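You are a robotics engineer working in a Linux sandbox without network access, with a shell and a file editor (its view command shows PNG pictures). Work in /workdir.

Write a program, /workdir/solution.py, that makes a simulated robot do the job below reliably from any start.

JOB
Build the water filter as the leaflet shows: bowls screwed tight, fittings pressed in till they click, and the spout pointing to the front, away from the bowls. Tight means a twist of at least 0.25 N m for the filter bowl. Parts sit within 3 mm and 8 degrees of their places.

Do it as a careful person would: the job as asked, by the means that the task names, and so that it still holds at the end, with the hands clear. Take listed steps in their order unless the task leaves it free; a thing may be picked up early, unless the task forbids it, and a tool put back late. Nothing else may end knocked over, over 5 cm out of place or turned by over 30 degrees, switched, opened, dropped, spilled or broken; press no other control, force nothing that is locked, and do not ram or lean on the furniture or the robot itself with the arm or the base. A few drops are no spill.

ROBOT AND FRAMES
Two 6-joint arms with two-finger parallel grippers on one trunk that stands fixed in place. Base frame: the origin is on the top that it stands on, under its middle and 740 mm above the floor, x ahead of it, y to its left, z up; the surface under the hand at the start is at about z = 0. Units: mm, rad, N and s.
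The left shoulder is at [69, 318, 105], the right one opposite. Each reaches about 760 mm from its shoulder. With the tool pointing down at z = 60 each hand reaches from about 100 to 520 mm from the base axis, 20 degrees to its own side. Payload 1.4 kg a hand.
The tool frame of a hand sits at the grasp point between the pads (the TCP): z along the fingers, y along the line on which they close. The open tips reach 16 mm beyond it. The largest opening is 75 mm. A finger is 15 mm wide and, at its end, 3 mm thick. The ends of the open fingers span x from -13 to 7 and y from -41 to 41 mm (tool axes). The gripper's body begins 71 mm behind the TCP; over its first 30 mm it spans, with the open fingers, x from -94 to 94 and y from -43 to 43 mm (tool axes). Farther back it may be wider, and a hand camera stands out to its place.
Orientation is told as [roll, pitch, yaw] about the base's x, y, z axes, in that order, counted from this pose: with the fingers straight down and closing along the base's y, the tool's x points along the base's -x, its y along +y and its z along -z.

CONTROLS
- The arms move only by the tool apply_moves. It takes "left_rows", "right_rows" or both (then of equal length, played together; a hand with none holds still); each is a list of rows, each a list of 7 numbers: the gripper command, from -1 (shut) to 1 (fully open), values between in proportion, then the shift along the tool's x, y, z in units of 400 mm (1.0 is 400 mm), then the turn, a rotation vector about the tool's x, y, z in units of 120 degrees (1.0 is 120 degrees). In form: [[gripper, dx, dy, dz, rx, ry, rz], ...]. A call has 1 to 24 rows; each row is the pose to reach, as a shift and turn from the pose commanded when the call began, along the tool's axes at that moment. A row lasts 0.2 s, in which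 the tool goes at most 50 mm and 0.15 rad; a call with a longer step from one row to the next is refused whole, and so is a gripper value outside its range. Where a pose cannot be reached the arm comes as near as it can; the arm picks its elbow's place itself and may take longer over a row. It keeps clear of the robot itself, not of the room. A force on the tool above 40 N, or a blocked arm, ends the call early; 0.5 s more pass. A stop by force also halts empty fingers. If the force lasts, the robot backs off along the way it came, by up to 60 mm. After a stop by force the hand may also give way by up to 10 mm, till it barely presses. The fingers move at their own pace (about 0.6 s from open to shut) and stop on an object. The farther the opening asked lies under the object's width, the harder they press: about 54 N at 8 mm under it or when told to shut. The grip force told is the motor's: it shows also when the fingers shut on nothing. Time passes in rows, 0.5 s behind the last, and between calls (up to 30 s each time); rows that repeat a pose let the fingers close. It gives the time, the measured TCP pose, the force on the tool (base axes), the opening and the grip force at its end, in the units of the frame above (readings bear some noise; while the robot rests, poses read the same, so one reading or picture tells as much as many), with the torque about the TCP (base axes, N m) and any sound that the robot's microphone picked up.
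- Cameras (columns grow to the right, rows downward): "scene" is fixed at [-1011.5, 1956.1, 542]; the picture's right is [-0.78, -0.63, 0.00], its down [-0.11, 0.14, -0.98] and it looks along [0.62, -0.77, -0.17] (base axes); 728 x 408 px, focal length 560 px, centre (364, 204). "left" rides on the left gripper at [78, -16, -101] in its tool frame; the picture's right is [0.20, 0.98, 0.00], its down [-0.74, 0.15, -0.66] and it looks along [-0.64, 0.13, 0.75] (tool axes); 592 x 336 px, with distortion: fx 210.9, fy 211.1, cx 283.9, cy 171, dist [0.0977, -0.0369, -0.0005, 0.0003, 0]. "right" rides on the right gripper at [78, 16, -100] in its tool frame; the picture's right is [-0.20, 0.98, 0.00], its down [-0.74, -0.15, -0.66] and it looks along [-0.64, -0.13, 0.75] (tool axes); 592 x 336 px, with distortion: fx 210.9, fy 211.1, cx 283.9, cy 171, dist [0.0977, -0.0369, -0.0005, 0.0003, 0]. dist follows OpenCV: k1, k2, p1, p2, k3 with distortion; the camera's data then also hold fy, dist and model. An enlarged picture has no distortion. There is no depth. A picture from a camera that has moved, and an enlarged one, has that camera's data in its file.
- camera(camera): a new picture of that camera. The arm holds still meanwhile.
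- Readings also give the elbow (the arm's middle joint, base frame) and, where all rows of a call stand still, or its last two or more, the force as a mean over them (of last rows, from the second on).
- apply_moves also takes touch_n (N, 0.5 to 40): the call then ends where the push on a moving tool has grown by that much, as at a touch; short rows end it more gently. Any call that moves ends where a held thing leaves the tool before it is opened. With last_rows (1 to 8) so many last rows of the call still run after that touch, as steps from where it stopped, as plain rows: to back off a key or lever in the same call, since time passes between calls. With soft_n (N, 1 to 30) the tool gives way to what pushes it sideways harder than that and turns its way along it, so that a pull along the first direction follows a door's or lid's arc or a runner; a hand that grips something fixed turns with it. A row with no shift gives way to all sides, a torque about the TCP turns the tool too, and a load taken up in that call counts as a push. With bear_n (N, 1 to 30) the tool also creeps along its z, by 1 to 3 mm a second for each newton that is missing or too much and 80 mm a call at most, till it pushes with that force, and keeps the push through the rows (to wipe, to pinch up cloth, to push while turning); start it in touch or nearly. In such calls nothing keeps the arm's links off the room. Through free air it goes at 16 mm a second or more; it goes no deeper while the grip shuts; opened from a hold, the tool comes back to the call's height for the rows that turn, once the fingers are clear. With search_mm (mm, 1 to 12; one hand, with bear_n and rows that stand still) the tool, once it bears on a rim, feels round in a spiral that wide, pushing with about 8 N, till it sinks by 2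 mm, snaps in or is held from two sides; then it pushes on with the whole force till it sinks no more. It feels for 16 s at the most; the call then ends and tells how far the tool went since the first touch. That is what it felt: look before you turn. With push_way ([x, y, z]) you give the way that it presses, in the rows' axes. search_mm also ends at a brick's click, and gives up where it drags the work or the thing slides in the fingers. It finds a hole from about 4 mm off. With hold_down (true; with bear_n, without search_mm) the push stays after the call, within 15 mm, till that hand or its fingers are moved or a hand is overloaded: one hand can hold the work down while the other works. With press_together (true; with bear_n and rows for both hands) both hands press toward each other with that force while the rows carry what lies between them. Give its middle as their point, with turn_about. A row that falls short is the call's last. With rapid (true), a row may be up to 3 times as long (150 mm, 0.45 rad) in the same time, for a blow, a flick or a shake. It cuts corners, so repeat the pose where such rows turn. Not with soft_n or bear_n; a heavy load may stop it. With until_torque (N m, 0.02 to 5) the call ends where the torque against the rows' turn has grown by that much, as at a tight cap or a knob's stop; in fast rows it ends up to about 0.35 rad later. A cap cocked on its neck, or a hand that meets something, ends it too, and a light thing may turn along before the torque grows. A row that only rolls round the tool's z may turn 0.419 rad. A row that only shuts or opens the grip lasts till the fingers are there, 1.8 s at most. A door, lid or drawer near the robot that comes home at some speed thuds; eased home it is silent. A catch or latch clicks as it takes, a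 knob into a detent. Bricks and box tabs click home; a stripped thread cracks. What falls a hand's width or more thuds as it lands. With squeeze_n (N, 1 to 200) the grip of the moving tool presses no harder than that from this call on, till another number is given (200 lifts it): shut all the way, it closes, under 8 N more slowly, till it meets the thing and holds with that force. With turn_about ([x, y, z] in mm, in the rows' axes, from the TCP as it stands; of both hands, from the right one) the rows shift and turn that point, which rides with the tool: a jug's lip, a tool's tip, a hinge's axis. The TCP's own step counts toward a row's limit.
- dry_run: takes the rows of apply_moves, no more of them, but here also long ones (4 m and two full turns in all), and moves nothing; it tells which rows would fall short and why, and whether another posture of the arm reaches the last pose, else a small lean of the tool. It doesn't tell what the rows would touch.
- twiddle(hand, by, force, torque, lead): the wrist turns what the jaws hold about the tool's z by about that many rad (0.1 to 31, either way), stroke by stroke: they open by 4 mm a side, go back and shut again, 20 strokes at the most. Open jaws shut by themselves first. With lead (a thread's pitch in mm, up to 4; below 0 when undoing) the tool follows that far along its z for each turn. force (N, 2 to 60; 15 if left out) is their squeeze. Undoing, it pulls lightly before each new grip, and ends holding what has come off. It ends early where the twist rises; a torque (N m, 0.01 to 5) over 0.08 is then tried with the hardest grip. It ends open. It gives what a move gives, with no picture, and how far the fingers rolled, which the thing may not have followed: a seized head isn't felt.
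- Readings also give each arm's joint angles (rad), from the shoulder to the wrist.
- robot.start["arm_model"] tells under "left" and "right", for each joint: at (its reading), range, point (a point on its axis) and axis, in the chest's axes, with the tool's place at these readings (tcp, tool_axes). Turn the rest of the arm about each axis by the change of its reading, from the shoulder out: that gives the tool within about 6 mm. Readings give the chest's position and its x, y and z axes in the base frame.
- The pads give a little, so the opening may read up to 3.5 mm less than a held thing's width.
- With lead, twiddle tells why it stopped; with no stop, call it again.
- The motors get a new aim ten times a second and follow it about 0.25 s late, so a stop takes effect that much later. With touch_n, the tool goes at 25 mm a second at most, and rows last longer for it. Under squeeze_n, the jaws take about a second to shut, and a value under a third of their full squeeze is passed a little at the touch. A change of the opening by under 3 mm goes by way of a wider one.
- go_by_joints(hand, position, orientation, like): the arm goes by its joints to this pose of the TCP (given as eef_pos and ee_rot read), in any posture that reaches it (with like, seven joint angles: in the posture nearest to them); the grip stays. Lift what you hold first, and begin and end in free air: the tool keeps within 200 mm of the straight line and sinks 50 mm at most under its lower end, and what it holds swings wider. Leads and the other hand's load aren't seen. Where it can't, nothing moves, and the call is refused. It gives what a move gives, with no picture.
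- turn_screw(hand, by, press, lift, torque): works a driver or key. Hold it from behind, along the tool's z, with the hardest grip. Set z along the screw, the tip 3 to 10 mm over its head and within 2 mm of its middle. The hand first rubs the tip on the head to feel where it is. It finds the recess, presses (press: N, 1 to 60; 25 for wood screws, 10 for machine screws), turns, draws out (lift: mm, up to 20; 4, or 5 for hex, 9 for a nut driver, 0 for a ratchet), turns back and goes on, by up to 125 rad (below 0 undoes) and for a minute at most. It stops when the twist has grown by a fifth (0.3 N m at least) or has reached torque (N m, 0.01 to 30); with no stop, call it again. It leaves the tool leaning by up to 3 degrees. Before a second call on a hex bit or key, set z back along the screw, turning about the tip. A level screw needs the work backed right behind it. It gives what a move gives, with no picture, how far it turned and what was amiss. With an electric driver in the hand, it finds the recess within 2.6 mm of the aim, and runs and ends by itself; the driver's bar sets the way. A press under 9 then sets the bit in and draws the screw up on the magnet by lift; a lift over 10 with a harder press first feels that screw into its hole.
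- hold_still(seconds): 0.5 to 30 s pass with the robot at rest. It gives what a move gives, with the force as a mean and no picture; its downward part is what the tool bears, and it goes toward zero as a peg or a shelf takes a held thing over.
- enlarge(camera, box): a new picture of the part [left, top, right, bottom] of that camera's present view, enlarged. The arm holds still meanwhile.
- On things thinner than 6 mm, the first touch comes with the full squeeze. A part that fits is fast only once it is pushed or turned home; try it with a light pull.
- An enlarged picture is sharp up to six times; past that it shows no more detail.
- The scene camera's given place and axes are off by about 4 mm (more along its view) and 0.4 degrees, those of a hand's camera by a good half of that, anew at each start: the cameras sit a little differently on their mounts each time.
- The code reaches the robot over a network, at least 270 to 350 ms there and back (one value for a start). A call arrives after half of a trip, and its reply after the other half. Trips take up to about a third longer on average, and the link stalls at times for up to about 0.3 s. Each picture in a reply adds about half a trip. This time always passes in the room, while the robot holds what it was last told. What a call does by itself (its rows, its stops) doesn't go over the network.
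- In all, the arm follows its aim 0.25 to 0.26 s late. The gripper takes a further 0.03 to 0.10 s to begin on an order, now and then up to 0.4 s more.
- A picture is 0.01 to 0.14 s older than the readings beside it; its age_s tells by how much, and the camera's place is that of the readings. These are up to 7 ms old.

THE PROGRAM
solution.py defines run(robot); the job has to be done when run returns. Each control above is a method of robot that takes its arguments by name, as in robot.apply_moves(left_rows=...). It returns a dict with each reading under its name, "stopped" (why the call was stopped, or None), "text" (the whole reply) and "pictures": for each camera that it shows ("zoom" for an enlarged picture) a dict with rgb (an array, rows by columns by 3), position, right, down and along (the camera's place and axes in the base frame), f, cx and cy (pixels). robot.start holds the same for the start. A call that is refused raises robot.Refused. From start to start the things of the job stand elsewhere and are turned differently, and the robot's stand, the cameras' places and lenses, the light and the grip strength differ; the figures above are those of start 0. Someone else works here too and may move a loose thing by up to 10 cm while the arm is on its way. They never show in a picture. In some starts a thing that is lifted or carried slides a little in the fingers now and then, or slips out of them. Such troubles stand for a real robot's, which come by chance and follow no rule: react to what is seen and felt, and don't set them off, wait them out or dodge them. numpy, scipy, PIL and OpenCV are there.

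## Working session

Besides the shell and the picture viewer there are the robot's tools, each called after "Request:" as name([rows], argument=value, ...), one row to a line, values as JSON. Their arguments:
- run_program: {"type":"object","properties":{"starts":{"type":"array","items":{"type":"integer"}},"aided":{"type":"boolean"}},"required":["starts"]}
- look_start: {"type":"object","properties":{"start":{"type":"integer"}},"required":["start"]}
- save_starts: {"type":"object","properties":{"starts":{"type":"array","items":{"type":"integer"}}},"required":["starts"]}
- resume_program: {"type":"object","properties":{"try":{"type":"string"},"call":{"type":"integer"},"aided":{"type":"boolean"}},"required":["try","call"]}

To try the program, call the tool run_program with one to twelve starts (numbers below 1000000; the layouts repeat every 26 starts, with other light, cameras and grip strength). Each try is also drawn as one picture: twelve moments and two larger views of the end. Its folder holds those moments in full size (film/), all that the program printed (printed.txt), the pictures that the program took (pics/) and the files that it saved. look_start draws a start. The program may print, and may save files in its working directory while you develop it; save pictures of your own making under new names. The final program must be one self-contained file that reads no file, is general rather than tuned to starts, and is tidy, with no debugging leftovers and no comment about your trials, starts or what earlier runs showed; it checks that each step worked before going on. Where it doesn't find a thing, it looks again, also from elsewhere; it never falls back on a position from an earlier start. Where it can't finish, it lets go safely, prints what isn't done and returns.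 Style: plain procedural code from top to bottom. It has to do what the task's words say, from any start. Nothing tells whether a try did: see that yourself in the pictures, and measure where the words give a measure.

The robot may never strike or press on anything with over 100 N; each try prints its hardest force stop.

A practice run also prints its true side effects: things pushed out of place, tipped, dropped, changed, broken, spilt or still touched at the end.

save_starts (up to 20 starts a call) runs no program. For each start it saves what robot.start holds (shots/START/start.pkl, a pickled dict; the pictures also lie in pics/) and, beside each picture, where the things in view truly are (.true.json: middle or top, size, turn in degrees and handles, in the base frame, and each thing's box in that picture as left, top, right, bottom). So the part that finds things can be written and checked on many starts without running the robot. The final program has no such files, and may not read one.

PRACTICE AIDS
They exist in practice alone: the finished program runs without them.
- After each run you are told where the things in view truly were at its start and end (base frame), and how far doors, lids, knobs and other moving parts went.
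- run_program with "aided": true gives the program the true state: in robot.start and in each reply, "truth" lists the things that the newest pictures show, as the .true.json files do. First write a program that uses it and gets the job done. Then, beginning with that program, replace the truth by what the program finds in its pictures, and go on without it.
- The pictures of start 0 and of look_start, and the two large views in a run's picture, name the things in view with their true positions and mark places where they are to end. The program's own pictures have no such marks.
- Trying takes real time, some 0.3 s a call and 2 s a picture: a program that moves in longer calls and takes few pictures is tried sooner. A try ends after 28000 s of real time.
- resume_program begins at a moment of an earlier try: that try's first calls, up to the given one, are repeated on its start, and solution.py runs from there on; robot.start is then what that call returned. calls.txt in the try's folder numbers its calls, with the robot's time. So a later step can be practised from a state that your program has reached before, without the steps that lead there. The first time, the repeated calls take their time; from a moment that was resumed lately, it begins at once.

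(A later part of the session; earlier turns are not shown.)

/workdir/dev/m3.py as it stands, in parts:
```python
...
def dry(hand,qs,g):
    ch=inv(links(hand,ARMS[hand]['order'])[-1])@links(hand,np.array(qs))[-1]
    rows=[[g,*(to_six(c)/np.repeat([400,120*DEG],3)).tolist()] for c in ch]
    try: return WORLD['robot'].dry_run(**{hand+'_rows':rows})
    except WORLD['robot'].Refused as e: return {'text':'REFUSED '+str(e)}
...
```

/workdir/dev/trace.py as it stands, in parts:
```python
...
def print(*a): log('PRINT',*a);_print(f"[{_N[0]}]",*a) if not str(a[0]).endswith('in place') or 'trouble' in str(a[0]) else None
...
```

```bash
cd /workdir && cat src/j_work.py src/k_screw.py src/z_run.py
```

```text
# ---------------------------------------------------------------- taking a part

NEARBY = np.array([(0, 0), (1, 0), (-1, 0), (0, 1), (0, -1), (1, 1), (-1, -1), (1, -1), (-1, 1)])


def extent(kind, frame, margin=0):
    """Points all round a part."""
    balls = part_balls(kind, frame)
    return (balls[:, None, :3] + (balls[:, None, 3:] + margin) * np.vstack([np.eye(3), -np.eye(3)])).reshape(-1, 3)


def forget(part):
    WORLD["loose"] = [other for other in WORLD["loose"] if other is not part]
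    WORLD["last_spot"] = middle_of(part["kind"], part["pose"])


def look_at_part(hand, part, search):
    """Measures a loose part's pose from close by."""
    kind, expected = part["kind"], part["pose"]
    view, hiders = take_view(hand, extent(kind, expected, 3 * search)), solid_things(part)
    nearby, doubt = shift(*(2 * search * NEARBY.T), 0), (5, 5, 2, 0.02, 0.02, 0.1)
    result = best_fit([view], kind, nearby @ expected, doubt, search, hiders)
    if kind in ("knob", "nipple", "bowl") and result["score"] < 0.6:
        reverse = best_fit([view], kind, nearby @ upended(kind, expected), doubt, search, hiders)
        if reverse["score"] > max(result["score"] + 0.1, 0.45):
            part["pose"] = reverse["pose"]
            raise Trouble(f"the {kind} is the other way round")
    if result["score"] < (0.3 if kind == "spout" else 0.38):
        forget(part)
        WORLD["doubted"].append(WORLD["last_spot"])
        raise Trouble(f"the {kind} isn't where it was seen")
    part["pose"] = result["pose"]


def is_holding(hand):
    return ARMS[hand]["width"] > 0.5 * WIDTH[ARMS[hand]["held"]["kind"]]


def take(hand, part, grasp):
    """Closes the fingers on a loose part."""
    arm, kind = ARMS[hand], part["kind"]
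    travel(hand, reachable(hand, part["pose"] @ grasp @ shift(0, 0, -BACK_OFF)), WIDTH[kind] + GAP)
    look_at_part(hand, part, 5)
    glide(hand, part["pose"] @ grasp @ shift(0, 0, -32))
    look_at_part(hand, part, 2)
    goal = part["pose"] @ grasp
    glide(hand, goal, 8)
    settle(hand, goal, -14 * goal[:3, 2], 1.8)
    in_hand = inv(tool_now(hand)) @ part["pose"]
    set_opening(hand, 0)
    forget(part)
    if abs(arm["width"] - WIDTH[kind] + 1) > 4.5:
        set_opening(hand, WIDTH[kind] + GAP)
        raise Trouble(f"the fingers missed the {kind}")
    arm["held"] = dict(part, in_hand=in_hand, tries=0)


def load_pose(hand):
    return tool_now(hand) @ ARMS[hand]["held"]["in_hand"]


def measure_load(hand, view):
    """Measures how the held part sits in the fingers. It may have slid or swung between them."""
    held = ARMS[hand]["held"]
    kind, tool, best = held["kind"], view_camera(view) @ inv(camera_mount(hand)), None
    if not is_holding(hand):
        raise Trouble(f"the {kind} has left the fingers")
    slides = [shift(*(8 * step[0] * held["in_hand"][:3, 2])) @ about(1, 0.17 * step[1]) for step in NEARBY]
    for in_hand in slides @ held["in_hand"]:
        for reach in (3, 1.2):
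            doubt = (2, 1, 2, 0.04, 0.06, 0.04) if kind == "spout" else (2, 1, 2, 0.015, 0.06, 0.015)
            result = fit([view], moved(in_hand, SHAPES[kind]), tool, doubt, reach)
            in_hand = inv(tool) @ result["pose"] @ in_hand
        if best is None or result["score"] > best[0] + 0.04:
            best = result["score"], in_hand
        if best[0] > 0.62:
            break
    if best[0] > 0.3:
        held["in_hand"] = best[1]


def lift(hand):
    glide(hand, shift(0, 0, 30) @ tool_now(hand), 8)
    measure_load(hand, take_view(hand, extent(ARMS[hand]["held"]["kind"], load_pose(hand), 6)))


# ---------------------------------------------------------------- placing a part

def measure_seat(views, seat, hiders):
    """Where a seat is, as an arm sees it in its present posture."""
    shape, best = moved(inv(seat), assembly()), None
    for frame in WORLD["base"] @ seat @ shift(*(9 * NEARBY.T), 0):
        for reach in (4, 1.5):
            result = fit(views, shape, frame, (4, 4, 3, 0.01, 0.01, 0.02), reach, hiders)
            frame = result["pose"]
        if best is None or result["score"] > best["score"] + 0.04:
            best = result
        if best["score"] > 0.56:
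            break
    if best["score"] < 0.4:
        WORLD["base_moved"] = True
        raise Trouble("the base isn't where it was seen")
    if np.linalg.norm((inv(WORLD["base"] @ seat) @ best["pose"])[:2, 3]) > 6:
        WORLD["base"] = on_table(best["pose"] @ inv(seat))
    return best["pose"]


def look_at_work(hand, seat):
    """Measures the held part and its seat in the same pictures. Gives the seat's pose."""
    kind = ARMS[hand]["held"]["kind"]
    near = np.vstack([extent(kind, load_pose(hand)), extent(kind, WORLD["base"] @ seat)])
    views = [take_view(hand), take_view(hand, near)]
    measure_load(hand, views[1])
    return measure_seat(views, seat, part_rods(kind, load_pose(hand)))


def tool_for(hand, frame):
    """The tool pose that puts the held part at a pose; a round part keeps its spin."""
    held = ARMS[hand]["held"]
    spin = 0 if held["kind"] == "spout" else spin_of(inv(frame) @ load_pose(hand))
    return frame @ about(2, spin) @ inv(held["in_hand"])


def offset_from(hand, frame):
    """Where the held part is in a frame."""
    return (inv(frame) @ load_pose(hand))[:3, 3]


def push(hand, goal, point, force):
    """Aims at a tool pose while pressing down at a point."""
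    q = reachable(hand, goal)
    follow(hand, [q], jacobian(hand, q, point).T @ [0, 0, -force, 0, 0, 0], rest=3, learn=0)


def bring_over(hand, target, rise):
    """Carries the held part to above a pose."""
    held = ARMS[hand]["held"]
    kind = held["kind"]
    tools = target @ about(2, np.zeros(1) if kind == "spout" else SPINS) @ inv(held["in_hand"])
    worth = rate(hand, kind, tools, rise, station_obstacles(held, target))
    if not worth.any():
        held["tries"] = HELD_TRIES
        raise Trouble(f"the {kind} can't be placed as it is held")
    room = np.mean([ndimage.minimum_filter1d(worth, size, mode="wrap") for size in (1, 3, 5)], 0)
    travel(hand, reachable(hand, shift(0, 0, rise + 5) @ tools[room.argmax()]))


def enter(hand, mouth):
    """Lines the held part up over an opening and dips it in, with the shoulder alone: the other joints then
    stay where they are. Tells whether it went in."""
    held = ARMS[hand]["held"]
    q = reachable(hand, tool_for(hand, mouth))
    down = np.eye(6)[1] / -jacobian(hand, q, mouth[:3, 3])[2, 1]
    settle(hand, tool_at(hand, q - 5 * down), (0, 0, 8), (0.9, 0.9, 2.5), held["in_hand"][:3, 3])
    path = joints_now(hand) + np.outer(np.linspace(0, offset_from(hand, mouth)[2] + 8, 7)[1:], down)
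    for extra in (0, 900, 1800):
        follow(hand, path[-1:] if extra else path, extra * unit(down), learn=0)
        if offset_from(hand, mouth)[2] < (-2.5 if held["kind"] == "bowl" else -4):
            return True
    return False


def line_up(hand, seat, height):
    """Starts the held part into an opening at a height over its seat. Gives the seat's pose."""
    frame = WORLD["base"] @ seat
    for aside in 1.8 * NEARBY[[0, 0, 1, 2, 3, 4]]:
        for _ in range(3):
            hover = tool_for(hand, frame @ shift(0, 0, height + 9))
            if np.linalg.norm(miss(hand, hover, ARMS[hand]["held"]["in_hand"][:3, 3])) > 5:
                glide(hand, hover, 7)
            frame = look_at_work(hand, seat)
            now = inv(frame @ shift(0, 0, height + 9)) @ load_pose(hand)
            if np.linalg.norm(now[:3, 3]) < 8 and now[2, 2] > np.cos(5 * DEG):
                break
        if enter(hand, frame @ shift(*aside, height)):
            return frame
        glide(hand, shift(0, 0, 9) @ tool_now(hand), 4)
    raise Trouble(f"the {ARMS[hand]['held']['kind']} doesn't go in")


def lower(hand, frame, height):
    """Lowers a part that has entered its seat, straight down. Gives the tool's goal."""
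    goal = tool_for(hand, frame @ shift(*offset_from(hand, frame)[:2], height))
    glide(hand, goal, 3, learn=0)
    return goal


def click_in(hand, seat, frame):
    """Presses a fitting into its port, harder each time, till it clicks."""
    goal = lower(hand, frame, 0)
    for force in (5, 9, 13, 18, 24):
        if "snap" not in WORLD["heard"]:
            push(hand, goal, frame[:3, 3], force)
    push(hand, goal, frame[:3, 3], 1)
    if "snap" not in WORLD["heard"] and offset_from(hand, look_at_work(hand, seat))[2] > 1:
        raise Trouble("there was no click")


def let_go(hand, frame):
    """Releases the held part, which stays at about this pose, and draws the hand back."""
    arm = ARMS[hand]
    part = {"kind": arm["held"]["kind"], "colour": arm["held"]["colour"], "pose": frame}
    set_opening(hand, WIDTH[part["kind"]] + GAP)
    arm["held"] = None
    WORLD["loose"].append(part)
    withdraw(hand, tool_now(hand) @ shift(0, 0, -BACK_OFF))
    return part


def withdraw(hand, goal):
    """Moves straight towards a pose, as far as the arm reaches."""
    q = joints_for(hand, straight(tool_now(hand), goal))
    smooth = np.abs(np.diff(q, axis=0, prepend=[joints_now(hand)])).max(1) < 0.4
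    count = np.cumprod((joint_room(hand, q) > -0.05) & smooth).sum()
    if count:
        follow(hand, q[:count])


def lay_down(hand, station):
    """Puts the held part down: on the table, or loosely into a port."""
    kind = ARMS[hand]["held"]["kind"]
    bring_over(hand, station, 25)
    if kind == "spout" and station[2, 3] > DECK:
        lower(hand, line_up(hand, inv(WORLD["base"]) @ station, ENTRY[kind]), 4)
    else:
        measure_load(hand, take_view(hand, extent(kind, load_pose(hand), 6)))
        glide(hand, tool_for(hand, shift(0, 0, 8) @ station))
        goal = tool_for(hand, station)
        glide(hand, goal, 3, learn=0)
        push(hand, goal, middle_of(kind, station), 2)
    let_go(hand, station)


# ---------------------------------------------------------------- screwing a bowl on

PITCH = 3.0
# The reading at which a bowl is tight. It includes up to 0.2 N m of the arm's own friction.
TIGHT = 0.65


def twist(hand, frame):
    """The torque with which the hand turns clockwise about a seat's axis."""
    arm = ARMS[hand]
    return arm["moment"][2] + np.cross((tool_now(hand) - frame)[:3, 3], arm["force"])[2] / 1000


def stroke_range(hand, frame, grip, spin):
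    """The least and the greatest spin, on either side of the present one, that the hand has room for."""
    spins = spin + np.arange(-150, 151, 10) * DEG
    obstacles = station_obstacles(ARMS[hand]["held"], frame)
    worth = rate(hand, "bowl", frame @ shift(0, 0, 4) @ about(2, spins) @ grip, 0, obstacles)
    for least in (0.3, 0.15, 0):
        labels = ndimage.label((worth > least) | (spins == spin))[0]
        free = spins[labels == labels[len(spins) // 2]]
        if np.ptp(free) > 1:
            break
    if np.ptp(free) < 0.3:
        raise Trouble("there is no room to turn the bowl")
    return free[0], free[-1]


def turn_bowl(hand, frame, grip, start, end, step, **options):
    """Turns the hand about a bowl's axis, bearing down a little. Gives the spin that it has reached."""
    spins = np.linspace(start, end, int(abs(end - start) / step + 0.99) + 1)[1:]
    path = reachable(hand, frame @ about(2, spins) @ grip)
    down = jacobian(hand, path[len(path) // 2], frame[:3, 3]).T @ [0, 0, -3, 0, 0, 0]
    try:
        follow(hand, path, down, learn=0, **options)
    except Trouble:
        if not options or not is_holding(hand):
            raise
        return start + spin_of(inv(frame @ about(2, start)) @ tool_now(hand) @ inv(grip))
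    return end


def screw_on(hand, frame):
    """Screws the held bowl down, stroke by stroke, till it is tight."""
    now = inv(frame) @ load_pose(hand)
    height, spin = now[2, 3], spin_of(now)
    grip = inv(frame @ shift(0, 0, height) @ about(2, spin)) @ tool_now(hand)
    ARMS[hand]["held"]["in_hand"] = inv(grip)
    low, high = stroke_range(hand, frame, grip, spin)
    turned = 0.0
    while turned < 28:
        above = max(min(height, 9.5) - PITCH * turned / (2 * np.pi), 0)
        level = frame @ shift(0, 0, above)
        if spin < low + 0.15:
            set_opening(hand, FULL_OPENING - 2)
            follow(hand, reachable(hand, level @ about(2, np.linspace(spin, high, 18)[1:]) @ grip))
            set_opening(hand, 0)
            spin = high
        if not is_holding(hand):
            raise Trouble("the bowl has left the fingers")
        start = spin
        spin = turn_bowl(hand, level, grip, spin, low, 0.1 if above > 3.5 else 0.045, until_torque=0.3)
        for _ in range(6 if spin != low or twist(hand, frame) > 0.33 else 0):
            if twist(hand, frame) < TIGHT and spin > low - 0.1:
                spin = turn_bowl(hand, level, grip, spin, spin - 0.04, 0.04)
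        if twist(hand, frame) >= TIGHT:
            follow(hand, reachable(hand, level @ about(2, [spin + 0.08]) @ grip), learn=0)
            return
        turned += max(start - spin, 0.2)
    raise Trouble("the bowl doesn't get tight")


# ---------------------------------------------------------------- the job

MOVES_PER_STEP = 10
HELD_TRIES = 2


def begin(robot):
    """Takes stock of the arms and raises both from the table."""
    WORLD.update(robot=robot, base=None, base_moved=False, fitted=[], loose=[], sightings=[], doubted=[],
                 last_spot=None, clutter=None, heard="", variety=0,
                 fixtures=[block(shift(300, 100, 0), (400, 700, 145)), block(shift(700, 100, 0), (130, 700, 300))])
    for hand in SIDE:
        ARMS[hand] = {"error": np.zeros(len(ERROR_SPREAD)), "play": np.zeros(6), "way": np.zeros(6),
                      "sag": np.zeros(6), "grip": 1.0, "held": None, "lost": True,
                      "lens": robot.start["pictures"][hand]}
    take_readings(robot.start)
    for hand, arm in ARMS.items():
        arm["order"] = arm["read"].copy()
        arm["mount"] = inv(tool_now(hand)) @ camera_pose(arm["lens"])
    for hand in SIDE:
        tool, heading = tool_now(hand), about(2, ARMS[hand]["read"][0])
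        lean = heading @ about(1, -28 * DEG) @ inv(heading)
        glide(hand, pose((lean @ tool)[:3, :3], tool[:3, 3] + [0, 0, 95]), 25)
        renew_order(hand)


def survey():
    """Looks over the whole table with both hands."""
    seen, views = np.zeros(len(TABLE)), []
    for hand in SIDE:
        park(other_hand(hand))
        views += survey_arm(hand, seen)
    if WORLD["base"] is None:
        raise Trouble("the filter base wasn't found")
    take_stock(views)


def find_base():
    """Finds the base anew after it has been moved."""
    views = look_around(WORLD["base"][:3, 3], 150, 3)
    guesses = [WORLD["base"]] + [on_table(found["pose"]) for found in map(sight_base, views) if found]
    results = [fit(views, assembly(), guess, (8, 8, 3, 0.01, 0.01, 0.05), 5) for guess in guesses]
    best = max(results, key=lambda result: result["score"])
    if best["score"] < 0.3:
        raise Trouble("the filter base wasn't found")
    WORLD.update(base=on_table(best["pose"]), base_moved=False)


def look_for(kind, colour):
    """Looks for whatever has gone missing near where it was last, and for the wanted part everywhere."""
    spot, WORLD["last_spot"] = WORLD["last_spot"], None
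    if spot is not None and missing_parts():
        find_parts(chart(look_around(spot, 110, 4), spot[:2] - 180, spot[:2] + 180), 0.06, True)
    if not any((part["kind"], part["colour"]) == (kind, colour) for part in WORLD["loose"]):
        survey()


def holder():
    return next((hand for hand, arm in ARMS.items() if arm["held"]), None)


def put_aside(hand):
    """Lays the held part down where that is easiest as it is held."""
    held = ARMS[hand]["held"]
    kind, stations = held["kind"], free_stations(held)
    spins = about(2, np.zeros(1) if kind == "spout" else SPINS)
    worth = [rate(hand, kind, station @ spins @ inv(held["in_hand"]), 25, station_obstacles(held, station)).max()
             for station in stations]
    lay_down(hand, stations[np.argmax(worth)] if any(worth) else held["pose"])


def check_seated(hand, part, seat):
    """Looks whether a part that was let go sits in its place. For a part that clicked or got tight it is
    enough that the pictures show nothing else."""
    kind, expected = part["kind"], WORLD["base"] @ seat
    views = [take_view(hand), take_view(hand, extent(kind, expected, 12))]
    for again in (False, True):
        views = look_around(middle_of(kind, expected), 50, 2) if again else views
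        frame = measure_seat(views, seat, part_rods(kind, expected))
        result = best_fit(views, kind, frame @ shift(0, 0, np.array([0, 4, 8])), (1.5, 1.5, 3, 0.03, 0.03, 0.05),
                          2.5, base_obstacles())
        off = inv(frame) @ result["pose"]
        in_place = (np.linalg.norm(off[:3, 3]) < 2.8 and off[2, 2] > np.cos(6 * DEG)
                    and (kind != "spout" or abs(spin_of(off)) < 6 * DEG))
        if result["score"] > 0.33 and in_place:
            return
    if result["score"] > 0.45:
        part["pose"] = result["pose"]
        raise Trouble(f"the {kind} doesn't sit right")
    if kind in ("ring", "cartridge") and not (in_place and result["score"] > 0.2):
        forget(part)
        raise Trouble(f"the {kind} isn't in its place")


def work_on(kind, colour, seat):
    """Makes one move towards a step. Tells whether the step is done."""
    if WORLD["base_moved"]:
        find_base()
    hand, started = holder(), False
    if hand is None:
        look_for(kind, colour)
        plan = plan_step(kind, colour, seat)
        hand, part = plan["hand"], plan["part"]
        park(other_hand(hand))
        take(hand, part, plan["grasp"])
        started = plan["station"] is None and kind != "ring" and is_started(part["pose"], kind, seat)
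        if not started:
            lift(hand)
        if plan["station"] is not None:
            lay_down(hand, plan["station"])
            return False
    held = ARMS[hand]["held"]
    if (held["kind"], held["colour"]) != (kind, colour) or held["tries"] >= HELD_TRIES:
        put_aside(hand)
        return False

    WORLD["heard"] = ""
    if started:
        frame = look_at_work(hand, seat)
    else:
        bring_over(hand, WORLD["base"] @ seat, RISE[kind])
        if kind == "bowl":
            line_up(hand, seat, CARTRIDGE_TOP - seat[2, 3])
        frame = line_up(hand, seat, ENTRY[kind])
    if kind == "ring":
        lower(hand, frame, RING_DROP)
    elif kind == "cartridge":
        push(hand, lower(hand, frame, 0), frame[:3, 3], 3)
    elif kind == "bowl":
        screw_on(hand, frame)
    else:
        click_in(hand, seat, frame)
    part = let_go(hand, frame)
    check_seated(hand, part, seat)
    forget(part)
    WORLD["fitted"].append({"kind": kind, "seat": seat})
    return True


def recover(seat):
    """After a trouble: notes what the hands still hold, and draws them clear of the work."""
    for hand, arm in ARMS.items():
        held = arm["held"]
        if held and not is_holding(hand):
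            WORLD["last_spot"] = middle_of(held["kind"], load_pose(hand))
            arm["held"] = held = None
        if held is None:
            if clearance(hand, joints_now(hand), arm["width"], thing_obstacles())[0] < 15:
                withdraw(hand, tool_now(hand) @ shift(0, 0, -BACK_OFF))
        elif is_started(load_pose(hand), held["kind"], seat) and (held["kind"] == "bowl" or "snap" in WORLD["heard"]):
            let_go(hand, load_pose(hand))
        else:
            held["tries"] += 1
            rise = RISE[held["kind"]] + 5 - offset_from(hand, WORLD["base"] @ seat)[2]
            withdraw(hand, shift(0, 0, max(rise, 0)) @ tool_now(hand))


def attempt(action, *arguments):
    """Runs an action and gives its result; if it meets a trouble, tells of it and gives None."""
    try:
        return action(*arguments)
    except (Trouble, WORLD["robot"].Refused) as trouble:
        print(f"trouble: {trouble}")
        return None


def do_step(name, kind, colour, seat):
    """Works on a step till it is done, varying the way after a trouble. Tells whether it is done."""
    WORLD["variety"] = 0
    for _ in range(MOVES_PER_STEP):
        done = attempt(work_on, kind, colour, seat)
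        if done:
            print(f"{name}: in place")
            return True
        if done is None:
            WORLD["variety"] += 0.05
            attempt(recover, seat)
    return False


def leave():
    """Puts down what is still held and raises the hands clear."""
    for _ in range(3):
        if holder():
            attempt(put_aside, holder())
    for hand in SIDE:
        attempt(park, hand)


def run(robot):
    attempt(begin, robot)
    for _ in range(3):
        if WORLD["clutter"] is None:
            attempt(survey)
    for step in STEPS if WORLD["clutter"] is not None else ():
        if not do_step(*step):
            break
    leave()
    left = [step[0] for step in STEPS[len(WORLD["fitted"]):]]
    print("not done: " + ", ".join(left) if left else "the water filter is built")
```

```bash
cd /workdir && cat dev/trace.py tr.sh rep.py vw.py D.py; cat dev/common.py
```

```text
import pickle,time,json,glob,os,sys,functools,traceback,resource
np.set_printoptions(precision=1,suppress=True,linewidth=170)
_T=[None];_N=[0];_LAST={};_QUIET=[False]
def log(*a):
    if _T[0] is None: _T[0]=open('trace.txt','w')
    _print(*a,file=_T[0],flush=True)
_print=print
def print(*a): log('PRINT',*a);_print(f"[{_N[0]}]",*a) if not str(a[0]).endswith('in place') or 'trouble' in str(a[0]) else None
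def six(f): return (to_six(f)/[1,1,1,DEG,DEG,DEG]).round(1).tolist()
def slim(v): return {k:(cv2.imencode('.jpg',x,[1,97])[1] if k=='rgb' else x) for k,x in v.items() if k not in('tone','open','colours','balanced')}
class Proxy:
    def __init__(s,r): s.r=r;s.start=r.start;s.Refused=r.Refused
    def __getattr__(s,name):
        def call(**k):
            out=getattr(s.r,name)(**k);_N[0]+=1;_LAST.update(out)
            h=[x for x in SIDE if x+'_rows' in k or k.get('hand')==x]
            if h:
                h=h[0];extra=[l for l in out['text'].splitlines() if not l.startswith(('left','right','chest','time'))]
                log(f"  #{_N[0]} t={out['time']:.0f} {name[:5]} {h[0]} n={len(k.get(h+'_rows',[]))} p={out[h+'_eef_pos']} F={out[h+'_force']} M={out[h+'_moment']} w={out[h+'_width']} g={out[h+'_gripper_force']}",*extra)
            else: log(f"  #{_N[0]} {name} {k}")
            return out
        return call
def _world(): return {k:v for k,v in WORLD.items() if k not in('robot','sightings','views')}
def checkpoint(tag=''):
    w=_world();w['sightings']=[({'hand':v['hand']},a,b) for v,a,b in WORLD['sightings']]
    pickle.dump(dict(world=w,arms=ARMS,n=_N[0],rng=RANDOM.bit_generator.state),open(f'state_{_N[0]}.pkl','wb'))
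    log('CHECKPOINT',_N[0],tag,'cpu %.0f'%time.process_time(),'mem',resource.getrusage(0).ru_maxrss//1000,time.strftime('%H:%M:%S'))
def restore(path,robot):
    d=pickle.load(open(path,'rb'));ARMS.update(d['arms']);WORLD.update(d['world'],robot=robot);_N[0]=d['n'];RANDOM.bit_generator.state=d['rng']
    take_readings(robot.start)
def overlay(view,shape,frame,img=None,scale=1,colour=(255,255,0)):
    cam=view_camera(view)
    img=cv2.resize(view['rgb'],None,fx=scale,fy=scale,interpolation=cv2.INTER_CUBIC) if img is None else img
    p,_=outline(shape,place(inv(frame),cam[:3,3]),view['f'])
    loc=place(inv(cam)@frame,p)
    for u,v in (to_pixels(view,loc[loc[:,2]>10])+0.5)*scale-0.5:
        if abs(u)<5000 and abs(v)<5000: cv2.circle(img,(int(u*16),int(v*16)),8,colour,-1,cv2.LINE_AA,4)
    return img
_fit=fit;_BEST={}
def fit(views,shape,guess,*a,**k):
    r=_fit(views,shape,guess,*a,**k)
    if not _QUIET[0]:
        log(f"    fit {len(views)}v {len(shape)}b s={r['score']:.2f} n={r['count']} d={six(inv(guess)@r['pose'])}")
        v=views[-1]
        if 'n' in v:
            for n in [n for n in _BEST if n<v['n']-3]: del _BEST[n]
            b=_BEST.setdefault(v['n'],{})
            if r['score']>b.get(len(shape),(0,0,-1))[2]: b[len(shape)]=(shape,r['pose'],r['score'])
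            pickle.dump(b,open(f"views/f{v['n']}.pkl",'wb'))
    return r
_take_view=take_view
def take_view(*a,**k):
    v=_take_view(*a,**k);v['n']=_N[0];os.makedirs('views',exist_ok=True)
    w=_world();w.pop('clutter')
    pickle.dump(dict(view=slim(v),arms={h:{k:x for k,x in a.items() if k!='lens'} for h,a in ARMS.items()},world=w),open(f'views/v{_N[0]}.pkl','wb'))
    return v
def traced(f,quiet=False):
    @functools.wraps(f)
    def g(*a,**k):
        log(f.__name__,*[x if isinstance(x,(str,int,float)) else x.get('kind') for x in a if isinstance(x,(str,int,float,dict))])
        q=_QUIET[0];_QUIET[0]=q or quiet
        try: return f(*a,**k)
        finally: _QUIET[0]=q
    return g
for _n in 'take lift look_at_part bring_over let_go travel settle push measure_load line_up lay_down put_aside screw_on recover look_around find_base check_seated withdraw'.split(): globals()[_n]=traced(globals()[_n])
for _n in 'survey find_parts'.split(): globals()[_n]=traced(globals()[_n],True)
def after(name,show):
    f=globals()[name]
    def g(*a,**k):
        r=f(*a,**k);log(*show(r,*a));return r
    globals()[name]=g
def _loose(): return ' '.join('%s/%s(%d,%d,%d|%d)%.2f'%(p['kind'][:4],p['colour'][:3],*middle_of(p['kind'],p['pose']),np.arccos(np.clip(p['pose'][2,2],-1,1))/DEG,p.get('worth',0)) for p in WORLD['loose'])
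after('find_parts',lambda r,*a:('LOOSE',_loose(),'BASE',six(WORLD['base'])))
after('plan_step',lambda p,*a:('PLAN',a[0],a[1],p['part']['kind'],'%.2f'%p['worth'],p['hand'],'lean %.0f'%(np.arccos(-p['grasp'][2,2])/DEG),'z %.0f'%p['grasp'][2,3],'from',p['part']['pose'][:3,3],'station',None if p['station'] is None else six(p['station'])))
after('look_at_work',lambda f,hand,seat:('AT',six(inv(f)@load_pose(hand)),'seat off',six(inv(WORLD['base']@seat)@f)[:3]))
after('enter',lambda r,hand,m:('ENTER',r,offset_from(hand,m)))
after('stroke_range',lambda r,hand,f,g,s:('RANGE',(np.array(r)-s)/DEG))
after('turn_bowl',lambda r,hand,f,g,a,b,st:('TURN %.2f of %.2f twist %.2f'%(a-r,a-b,twist(hand,f)),offset_from(hand,f),'z %.1f'%f[2,3]))
after('best_fit',lambda r,v,kind,g,*a:('BEST',kind,'%.2f'%r['score'],r['count'],six(inv(g[0])@r['pose'])))
_work_on=work_on
def work_on(kind,colour,seat):
    checkpoint(kind+' '+colour)
    return _work_on(kind,colour,seat)
_run=run
def guarded(f,*a):
    try: f(*a)
    except Exception: _print(traceback.format_exc()[-700:]);log(traceback.format_exc())
    log('END t=',_LAST.get('time'),'cpu %.0f'%time.process_time(),time.strftime('%H:%M:%S'))
def run(robot): guarded(_run,Proxy(robot))
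def go_on(path,robot):
    restore(path,Proxy(robot))
    for step in STEPS[len(WORLD['fitted']):]:
        if not do_step(*step): break
    leave()
#!/bin/bash
# tr.sh run from to [full]
f=$(ls -d runs/$1*/trace.txt|head -1)
awk -v a=${2:-0} -v b=${3:-99999} '/^  #/{n=substr($1,2)+0} n>=a && n<=b' $f | if [ -z "$4" ]; then grep -v "^    fit\|^  #.* \(enlarge\|camera\)\|^  #[0-9]* t=.*g=[0-9.-]*$\|^travel\|^measure_\|^look_at_part\|^settle\|^withdraw\|^push\|^let_go\|^find_parts"; else grep -v "enlarge\|camera\|^measure_"; fi | cut -c1-${W:-230} | sed -e 's/ M=\[[^]]*\]//' -e 's/apply //' -e 's/ g=[0-9.-]*//' -e 's/ t=[0-9]*//' -e 's/, /,/g' -e 's/ cpu.*//' -e 's/\.0\([],]\)/\1/g' -e 's/; the commanded.*//'
def edit(p,*pairs):
    s=open(p).read()
    for a,b in zip(pairs[::2],pairs[1::2]):
        assert s.count(a)==1,(s.count(a),a)
        s=s.replace(a,b)
    open(p,'w').write(s)
# vw.py run n1 n2 ... : overlays of the best fits
from D import *
run=sys.argv[1];imgs=[]
for n in sys.argv[2:]:
    v=load_view(run,n);img=v['rgb'].copy();f=glob.glob(f'/workdir/runs/{run}*/views/f{n}.pkl')
    if f:
        for c,(sh,fr,s) in zip([(255,255,0),(0,255,255),(0,255,0)],pickle.load(open(f[0],'rb')).values()): img=overlay(v,sh,fr,img,colour=c)
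    cv2.putText(img,n,(5,20),0,0.7,(255,0,255),2);imgs.append(img)
save_grid('tmp/v.png',imgs,2 if len(imgs)<=6 else 3)
import glob as _g
for _f in sorted(_g.glob('/workdir/src/*.py'))+['/workdir/dev/common.py']:
    exec(compile(open(_f).read(),_f,'exec'))
import pickle,time,json,glob,os,sys
np.set_printoptions(precision=1,suppress=True,linewidth=170)
def slim(v): return {k:x for k,x in v.items() if k not in('tone','open','colours','balanced')}
def truth_of(start):
    T={}
    for f in glob.glob(f'/workdir/shots/{start%26}/pics/*.true.json'):
        j=json.load(open(f))['things']
        for t in j: T[(t['name'],tuple(t.get('centre',t.get('top',[0]))))]=t
    return list(T.values())
def load_survey(path,robot=None):
    d=pickle.load(open(path,'rb'))
    ARMS.update(d['arms'])
    for a in ARMS.values(): a['held']=None
    WORLD.update(robot=robot,base=d['base'],fitted=[],loose=[],heard='',doubted=[],clutter=None,sightings=d['sightings'],
                 fixtures=[block(shift(300, 100, 0), (400, 700, 145)), block(shift(700, 100, 0), (130, 700, 300))])
    return [prepare(v) for v in d['views']]
def true_to_mine(start):
    b=[t for t in truth_of(start) if t['name']=='filter base'][0]
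    return WORLD['base']@inv(shift(*b['centre'][:2],0)@about(2,b['yaw']*DEG))
def overlay(view,shape,frame,img=None,scale=1,colour=(255,255,0)):
    cam=view_camera(view)
    img=cv2.resize(view['rgb'],None,fx=scale,fy=scale,interpolation=cv2.INTER_CUBIC) if img is None else img
    p,_=outline(shape,place(inv(frame),cam[:3,3]),view['f'])
    loc=place(inv(cam)@frame,p)
    for u,v in (to_pixels(view,loc[loc[:,2]>10])+0.5)*scale-0.5:
        if abs(u)<5000 and abs(v)<5000: cv2.circle(img,(int(u*16),int(v*16)),8,colour,-1,cv2.LINE_AA,4)
    return img
def save_grid(name,imgs,cols):
    h=max(i.shape[0] for i in imgs);w=max(i.shape[1] for i in imgs)
    out=np.zeros((h*((len(imgs)+cols-1)//cols),w*cols,3),np.uint8)
    for k,i in enumerate(imgs): out[k//cols*h:k//cols*h+i.shape[0],k%cols*w:k%cols*w+i.shape[1]]=i
    cv2.imwrite(name,out[...,::-1])
def draw_world(area=None,views=None,z=20):
    area=area or chart(views,(-40,-340),(660,700))
    level(area,z,0);img=np.clip(area['planes'][6.5*round(z/6.5)]['rgb']*140,0,255).astype(np.uint8)[::-1,::-1].copy()
    img=cv2.resize(img,None,fx=1.7,fy=1.7);x1,y1=area['spots'][-1,-1]
    for frame,half,rnd,_ in WORLD['fixtures']+solid_things():
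        if rnd: P=np.array([(half[0]*np.cos(a),half[0]*np.sin(a),s*half[2]) for a in np.arange(16)*np.pi/8 for s in(-1,1)])
        else: P=np.array(list(itertools.product(*[(-h,h) for h in half])))
        P=place(frame,P);px=np.c_[(y1-P[:,1]),(x1-P[:,0])]*1.7/CELL
        cv2.polylines(img,[cv2.convexHull(px.astype(np.int32))],True,(255,255,0) if rnd else (255,0,255),1)
    return img
def raw_edges(shape,eye,steps):
    P=[];Dd=[]
    for (body,at),st in zip(shape,steps):
        p,d=lathe_edges(body,place(inv(at),eye),st);P.append(place(at,p));Dd.append(d@at[:3,:3].T)
    return np.vstack(P),np.vstack(Dd)
def refine_shape(make,par,free,items,doubt,rounds=4,spread0=1.5):
    """items: [view, pose]"""
    for rnd in range(rounds):
        shape=make(**par);H=np.eye(len(free))*0.3;g=np.zeros(len(free));sc=[]
        for it in items:
            v=it[0];r=fit([v],shape,it[1],doubt,1.5);it[1]=r['pose'];sc.append(r['score'])
            if r['score']<0.3: continue
            cam=view_camera(v);F=inv(cam)@it[1];eye=inv(F)[:3,3]
            steps=[max(1.0,4*np.linalg.norm(place(inv(at),eye))/v['f']) for _,at in shape]
            p,d=raw_edges(shape,eye,steps)
            rays=p[:,None]+unit(eye-p)[:,None]*np.r_[0.7,1.5:15:1.5,15:120:5][:,None];k=pick(v['open'],to_pixels(v,place(F,p)))>.99
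            for body,at in shape: k&=~is_inside(body,place(inv(at),rays)).any(1)
            px=to_pixels(v,place(F,p[k]));n=unit(to_pixels(v,place(F,p[k]+.1*d[k]))-px+1e-9)[:,::-1]*[1,-1]
            s=v['f']/np.linalg.norm(place(F,p[k]),axis=1).mean();sp=max(1,(spread0 if rnd<2 else .5)*s*.5)
            off,dis=find_edges(v,px,n,sp)
            pulls=np.stack([((to_pixels(v,place(F,p[k]+.01*e))-px)*n).sum(1) for e in np.eye(3)],1)/.01
            A=np.c_[pulls,np.cross(p[k],pulls)];B=[]
            for name in free:
                p2=raw_edges(make(**dict(par,**{name:par[name]+1e-5})),eye,steps)[0]
                B.append(((p2[k]-p[k])*pulls).sum(1)/1e-5 if len(p2)==len(p) else 0*off)
            B=np.array(B).T;w=dis/(1+4*(off/sp)**2)/sp**2
            AA=A.T@(A*w[:,None])+np.diag(1/np.square(doubt));AB=A.T@(B*w[:,None])
            H+=B.T@(B*w[:,None])-AB.T@inv(AA)@AB;g+=B.T@(w*off)-AB.T@inv(AA)@(A.T@(w*off))
        for name,x in zip(free,np.linalg.solve(H,g)): par[name]+=1.3*x
        print('%.3f'%np.mean(sc),{k:round(float(par[k]),2) for k in free})
    print('  sd',np.sqrt(np.diag(inv(H))).round(2).tolist())
    return par
def six(f): return (to_six(f)/[1,1,1,DEG,DEG,DEG]).round(1).tolist()
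def load_view(run,n):
    d=pickle.load(open(glob.glob(f'/workdir/runs/{run}*/views/v{n}.pkl')[0],'rb'));d['view']['rgb']=cv2.imdecode(d['view']['rgb'],1)
    for h in SIDE: ARMS.setdefault(h,{}).update(d['arms'][h])
    WORLD.update(d['world'])
    return prepare(d['view'])
def pinned(run,nz,nw,seat,kind,held=True):
    w=load_view(run,nw) if nw else None;v=load_view(run,nz)
    f=WORLD['base']@seat;hid=part_rods(kind,f)
    for s in (4,2,1.2,1): r=fit([v]+([w] if w else []),moved(inv(seat),BASE),f,(8,8,8,.03,.03,.03),s,hid);f=r['pose']
    return v,f
```

```bash
cd /workdir && ls runs | tail -20; ls runs/025_start25* | head -30; head -5 runs/025_start25*/calls.txt | cut -c1-400; cat t10.py; cat dev/m3.py
```

```text
015_start1
016_start1
017_start1
018_start1
019_start1
020_start1
021_start1
022_start1
023_start3
024_start14
025_start1
025_start14
025_start2
025_start25
025_start3
025_start5
026_start1
027_start1
027_start25
027_start3
calls.txt
film
film.png
pics
printed.txt
solution.py
state_110.pkl
state_123.pkl
state_145.pkl
state_162.pkl
state_242.pkl
state_257.pkl
state_283.pkl
state_296.pkl
state_310.pkl
state_324.pkl
state_86.pkl
trace.txt
views
1 2.1 s apply_moves
2 3.2 s go_by_joints
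3 5.5 s apply_moves
4 6.6 s go_by_joints
5 10.3 s apply_moves
from t8 import *
Q,G,B,GB,X=pickle.load(open('tmp/dry.pkl','rb'))
k=X[:,1]==1;B,GB,X=B[k],GB[k],X[k]
q=np.vstack([Q,B]);y=np.r_[np.ones(len(Q)),-np.ones(len(B))];g=np.r_[G,GB]
L=np.array(links('left',q)+(np.tile(np.eye(4),(len(q),1,1)),))  # 0 base 1 shoulder 2 elbow 3 pitch 4 swing 5 roll 6 tool 7 world
def fitm(S,Sl,C,Cl,iters=2500,lr=0.5,seed=0,train=None):
    R=np.random.default_rng(seed);S=np.array(S,float);C=np.array(C,float);Sl=np.array(Sl);Cl=np.array(Cl)
    allow=np.where((Cl[None]<=1)&(Sl[:,None]<=3),1e4,0)
    def dist(i):
        FS=L[Sl][:,i];FC=L[Cl][:,i]
        p=np.einsum('snij,sj->nsi',FS[...,:3,:3],S[:,:3])+FS[...,:3,3].transpose(1,0,2)
        a=np.einsum('cnij,cj->nci',FC[...,:3,:3],C[:,:3])+FC[...,:3,3].transpose(1,0,2)
        b=np.einsum('cnij,cj->nci',FC[...,:3,:3],C[:,3:6])+FC[...,:3,3].transpose(1,0,2)
        ab=(b-a)[:,None];ap=p[:,:,None]-a[:,None];t=np.clip((ap*ab).sum(-1)/((ab*ab).sum(-1)+1e-6),0,1)
        v=ap-t[...,None]*ab;n=np.linalg.norm(v,axis=-1)
        return n-S[:,3,None]-C[:,6]+allow,v/n[...,None],t,FS,FC
    m=[0,0];vv=[0,0];pos=np.nonzero((y>0)&train)[0];neg=np.nonzero((y<0)&train)[0]
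    for it in range(iters):
        i=np.r_[R.choice(pos,192),R.choice(neg,96)];d,u,t,FS,FC=dist(i);T=max(4*(1-it/iters*1.3),0.5)
        dm=d.min((1,2));w=np.exp(-(d-dm[:,None,None])/T);w/=w.sum((1,2),keepdims=True)
        e=-y[i]/(1+np.exp(np.clip(y[i]*dm/1.5,-30,30)));w=w*e[:,None,None]
        gS=np.c_[np.einsum('nsi,snij->sj',(w[...,None]*u).sum(2),FS[...,:3,:3]),-w.sum((0,2))]
        gC=np.c_[-np.einsum('nci,cnij->cj',((w*(1-t))[...,None]*u).sum(1),FC[...,:3,:3]),-np.einsum('nci,cnij->cj',((w*t)[...,None]*u).sum(1),FC[...,:3,:3]),-w.sum((0,1))]
        for n,(P,gr) in enumerate(((S,gS),(C,gC))):
            m[n]=0.9*m[n]+0.1*gr;vv[n]=0.99*vv[n]+0.01*gr**2;P-=lr*(1-0.9*it/iters)*m[n]/(np.sqrt(vv[n])+0.1)
    d=np.concatenate([dist(np.arange(a,min(a+1000,len(q))))[0] for a in range(0,len(q),1000)]);dm=d.min((1,2))
    for nm,mask in(('train',train),('test',~train)):
        if mask.any(): print(nm,'ok pct',np.percentile(dm[mask&(y>0)],[0,.5,2,5,10]),'bad pct',np.percentile(dm[mask&(y<0)],[50,75,90,95,99,100]))
    act=d[y<0].reshape((y<0).sum(),-1).argmin(1)
    for s,l,c in zip(S,Sl,np.bincount(act//len(C),minlength=len(S))): print('S',l,s.round(),c)
    for s,l,c in zip(C,Cl,np.bincount(act%len(C),minlength=len(C))): print('C',l,s.round(),c)
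    for gg in (1.0,0.15): print(gg,np.percentile(dm[(g==gg)&(y<0)],[25,50,75,90]),np.percentile(dm[(g==gg)&(y>0)],[1,5]))
    return S,C,dm
if __name__=='__main__':
    S=[(0,s*y0,z,r) for s in(1,-1) for y0,z,r in((38,8,10),(42,-25,16),(45,-55,18))]+[(x,s*45,z,16) for s in(1,-1) for x,z in((-40,-45),(-80,-60))]+[(-44,0,z,35) for z in(-75,-105,-135,-165)]+[(84,-17,-108,20),(40,-8,-114,12),(-90,0,-90,20),(0,0,-75,20)]
    Sl=[6]*len(S);S+=[(55,0,0,36),(0,0,0,42),(45,0,-35,30),(180,0,55,38),(100,0,55,38)];Sl+=[4,3,3,2,2]
    C=[(0,0,0,0,0,20,52),(0,0,0,0,0,80,42),(0,0,90,-165,0,570,22),(60,215,0,60,385,0,25),(60,300,0,60,300,60,42),(0,0,0,0,0,264,42),(0,-20,0,0,20,0,42),(0,0,0,0,0,-30,42),(-30,0,100,30,0,100,30)];Cl=[7,7,7,7,7,1,1,0,7]
    fitm(S,Sl,C,Cl,train=np.random.default_rng(0).random(len(q))<0.8)
import pickle
def dry(hand,qs,g):
    ch=inv(links(hand,ARMS[hand]['order'])[-1])@links(hand,np.array(qs))[-1]
    rows=[[g,*(to_six(c)/np.repeat([400,120*DEG],3)).tolist()] for c in ch]
    try: return WORLD['robot'].dry_run(**{hand+'_rows':rows})
    except WORLD['robot'].Refused as e: return {'text':'REFUSED '+str(e)}
def run(robot):
    begin(robot);WORLD['fixtures']=[]
    for h in SIDE: park(h)
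    R=np.random.default_rng(int(abs(robot.start['left_eef_pos'][0]*1000+robot.start['right_eef_pos'][1]*10)))
    out=[]
    for hand in SIDE:
        obs=robot_obstacles(hand);o=ARMS[hand]['order']
        q=R.uniform(LOW+0.05,HIGH-0.05,(60000,6));T=links(hand,q)[-1]
        k=(T[:,2,2]<-0.1)&(T[:,2,3]>10)&(T[:,2,3]<330)&(T[:,0,3]>-20)&((T[:,2,3]<120)|(R.random(len(q))<0.3));q=q[k]
        c=clearance(hand,q,43,obs,limit=80);q=q[(c>-25)&(c<25)]
        n=0
        while n<450:
            b=q[R.integers(len(q))]
            a=np.clip(b+R.normal(size=(40,6))*0.25,LOW+.05,HIGH-.05);a=a[clearance(hand,a,75,obs,limit=80)>55]
            a=[x for x in a[:4] if clearance(hand,np.linspace(o,x,12),75,obs,limit=80).min()>45]
            if not a: continue
            path=np.vstack([np.linspace(o,a[0],11)[1:],np.linspace(a[0],b,15)[1:]]);g=[1.0,0.15][n%2]
            out.append((hand,path,g,dry(hand,path,g)['text']));n+=1
    pickle.dump(({h:ARMS[h]['read'] for h in SIDE},{h:ARMS[h]['width'] for h in SIDE},out),open('dry.pkl','wb'))
    # a real move that falls short
    hand='left';arm=ARMS[hand]
    def raw(qs):
        ch=inv(links(hand,arm['order'])[-1])@links(hand,np.array(qs))[-1]
        r=robot.apply_moves(left_rows=[[1.0,*(to_six(c)/np.repeat([400,120*DEG],3)).tolist()] for c in ch]);take_readings(r)
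        print([l for l in r['text'].splitlines() if not l.startswith(('left_','right_','chest','time'))],r['stopped'],[k for k in r if not k.startswith(('left_','right_'))],arm['read'].round(2).tolist(),qs[-1].round(2).tolist());arm['order']=qs[-1]
    if robot.start['left_eef_pos'][0]>0:
        a=np.array([-1.0,-0.1,1.3,1.3,0,0]);send(hand,[a])
        b=np.array([-1.7,-0.1,1.3,1.3,0,0])
        raw(np.linspace(a,b,13)[1:]);raw(np.array([b,b]));raw(np.linspace(b,a,13)[1:])
```

```bash
cd /workdir && W=200 ./tr.sh 025_start1 150 270 | head -120
```

```text
ENTER True [ 0.1  0.3 -7.7]
  #154 l n=4 p=[416.3,51.1,67.6] F=[4.3,-4,1.5] w=24.4 heard: snap
check_seated left knob
BEST knob 0.79 285 [0.2,0.4,0,-0.2,-0.1,0]
PRINT red knob: in place
CHECKPOINT 159 ring red
PLAN ring red ring 0.66 left lean 13 z 13 from [227.  138.6  20.1] station None
take left ring
BEST ring 0.78 310 [1.6,0.1,0.8,0.7,-0.4,-0.2]
BEST ring 0.78 310 [-0.2,-0.1,-0.3,0.1,0.1,-0]
lift left
bring_over left 46
line_up left 18
AT [1.3,4.7,27.8,0.7,-1.1,30.2] seat off [-0.3,-0,1.2]
ENTER True [-0.1 -0.6 -4.2]
check_seated left ring
BEST ring 0.78 265 [0.3,0.3,-1.1,1.3,-0.9,-0]
PRINT seal ring 1: in place
CHECKPOINT 183 ring red
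PLAN ring red ring 0.66 left lean 20 z 13 from [208.5 309.1  21.7] station None
take left ring
BEST ring 0.76 309 [0.2,0.9,-0.7,0.9,0.5,0.1]
BEST ring 0.76 310 [-0.1,-0.1,0.1,0,0.1,0.1]
lift left
bring_over left 46
PRINT trouble: the ring can't be placed as it is held
recover
CHECKPOINT 192 ring red
put_aside left
lay_down left
bring_over left 25
CHECKPOINT 199 ring red
PLAN ring red ring 0.72 left lean 20 z 13 from [217.2 224.   20.2] station None
take left ring
BEST ring 0.72 309 [1.4,-0.9,1,0,-0.2,-0]
BEST ring 0.74 310 [-0.3,0.4,-0.2,0.2,-0,-0]
lift left
bring_over left 46
line_up left 18
AT [1.1,0.8,24.2,0.1,0.2,-0.2] seat off [-0.1,-0.3,1.2]
ENTER True [ 0.6 -0.3 -4.7]
check_seated left ring
BEST ring 0.79 238 [1.5,-0.3,-0.9,-0.1,-1.2,-0]
PRINT seal ring 2: in place
CHECKPOINT 219 ring red
PLAN ring red ring 0.64 left lean 28 z 13 from [208.5 309.9  21.1] station None
take left ring
BEST ring 0.77 308 [-1.5,0.6,-1.4,0.1,0.4,0.1]
BEST ring 0.73 310 [-0.3,-0.7,0.2,-0.1,0.1,0]
lift left
bring_over left 46
PRINT trouble: the ring can't be placed as it is held
recover
CHECKPOINT 228 ring red
put_aside left
lay_down left
bring_over left 25
CHECKPOINT 235 ring red
PLAN ring red ring 0.61 left lean 28 z 13 from [206.7 309.8  19.9] station None
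take left ring
BEST ring 0.72 310 [-0.9,-0.2,-0.2,0,-0.2,-0.1]
BEST ring 0.71 310 [-0.2,-0.1,0.4,-0,0.2,-0]
lift left
bring_over left 46
PRINT trouble: the ring can't be placed as it is held
recover
CHECKPOINT 244 ring red
put_aside left
lay_down left
bring_over left 25
CHECKPOINT 251 ring red
PLAN ring red ring 0.61 left lean 28 z 13 from [205.7 309.5  20.1] station None
take left ring
BEST ring 0.74 309 [-0.6,1.4,0.4,0.5,-0.1,-0.1]
BEST ring 0.73 309 [0.4,-0.8,0.6,-0.3,-0.1,-0.3]
lift left
bring_over left 46
PRINT trouble: the ring can't be placed as it is held
recover
CHECKPOINT 260 ring red
put_aside left
lay_down left
bring_over left 25
CHECKPOINT 267 ring red
PLAN ring red ring 0.61 left lean 28 z 13 from [205.5 310.1  21.1] station None
take left ring
BEST ring 0.72 309 [-0,0.4,-0.3,-0.2,-0.3,-0.1]
```

```bash
cd /workdir && cat runs/027_start1/printed.txt | cut -c1-700 | head; echo; cat runs/027_start25/printed.txt | cut -c1-700 | head -5; python3 - <<'E'
import pickle,collections,re
d=pickle.load(open('runs/027_start1/dry.pkl','rb'))
out=d[2]
c=collections.Counter(re.sub(r'[-\d.]+','N',re.sub(r'row [\d, ]+','row N',t))[:260] for _,_,_,t in out)
for k,v in c.most_common(14): print(v,k)
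E
```

```text
["left joints allow a turn about the tool's z of: [0.349, -2.094]"] None ['stopped', 'text', 'time', "left joints allow a turn about the tool's z of", 'chest position', 'chest axes', 'pictures'] [-1.69, -0.11, 1.29, 1.29, -0.01, -0.01] [-1.7, -0.1, 1.3, 1.3, 0.0, 0.0]
["left joints allow a turn about the tool's z of: [0.349, -2.094]"] None ['stopped', 'text', 'time', "left joints allow a turn about the tool's z of", 'chest position', 'chest axes', 'pictures'] [-1.69, -0.11, 1.29, 1.29, -0.01, -0.01] [-1.7, -0.1, 1.3, 1.3, 0.0, 0.0]
["left joints allow a turn about the tool's z of: [2.094, -2.094]"] None ['stopped', 'text', 'time', "left joints allow a turn about the tool's z of", 'chest position', 'chest axes', 'pictures'] [-1.01, -0.09, 1.29, 1.29, 0.0, -0.0] [-1.0, -0.1, 1.3, 1.3, 0.0, 0.0]

["left joints allow a turn about the tool's z of: [0.349, -2.094]"] None ['stopped', 'text', 'time', "left joints allow a turn about the tool's z of", 'chest position', 'chest axes', 'pictures'] [-1.69, -0.11, 1.32, 1.29, -0.02, -0.01] [-1.7, -0.1, 1.3, 1.3, 0.0, 0.0]
["left joints allow a turn about the tool's z of: [0.349, -2.094]"] None ['stopped', 'text', 'time', "left joints allow a turn about the tool's z of", 'chest position', 'chest axes', 'pictures'] [-1.69, -0.11, 1.31, 1.29, -0.01, -0.01] [-1.7, -0.1, 1.3, 1.3, 0.0, 0.0]
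["left joints allow a turn about the tool's z of: [2.094, -2.094]"] None ['stopped', 'text', 'time', "left joints allow a turn about the tool's z of", 'chest position', 'chest axes', 'pictures'] [-1.0, -0.08, 1.28, 1.29, 0.0, 0.0] [-1.0, -0.1, 1.3, 1.3, 0.0, 0.0]
263 every row is in reach
161 left hand would fall short: row N(row N: the arm would meet the robot's body; short by N mm and N rad; no clear posture reaches the last pose from here; it does with the tool turned by [N, N, N] rad about the base axes)
155 right hand would fall short: row N(row N: the arm would meet the robot's body; short by N mm and N rad; no clear posture reaches the last pose from here; it does with the tool turned by [N, N, N] rad about the base axes)
100 left hand would fall short: row N(row N: the arm would meet the robot's body; short by N mm and N rad; no clear posture reaches the last pose from here)
97 right hand would fall short: row N(row N: the arm would meet the robot's body; short by N mm and N rad; no clear posture reaches the last pose from here)
22 right hand would fall short: row N(row N: joint N at its end (N is at the shoulder); short by N mm and N rad; no clear posture reaches the last pose from here; it does with the tool turned by [N, N, N] rad about the base axes)
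17 right hand would fall short: row N(row N: joint N at its end (N is at the shoulder); short by N mm and N rad; another posture of the arm reaches the last pose)
16 left hand would fall short: row N(row N: joint N at its end (N is at the shoulder); short by N mm and N rad; no clear posture reaches the last pose from here; it does with the tool turned by [N, N, N] rad about the base axes)
12 left hand would fall short: row N(row N: joint N at its end (N is at the shoulder); short by N mm and N rad; no clear posture reaches the last pose from here)
9 right hand would fall short: row N(row N: joint N at its end (N is at the shoulder); short by N mm and N rad; no clear posture reaches the last pose from here)
8 left hand would fall short: row N(row N: the arm would meet the robot's body; short by N mm and N rad; another posture of the arm reaches the last pose)
4 right hand would fall short: row N(row N: the arm would meet the other arm; short by N mm and N rad; no clear posture reaches the last pose from here)
4 right hand would fall short: row N(row N: the arm would meet the robot's body; short by N mm and N rad; another posture of the arm reaches the last pose)
3 left hand would fall short: row N(row N: joint N at its end (N is at the shoulder); short by N mm and N rad; another posture of the arm reaches the last pose)
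```

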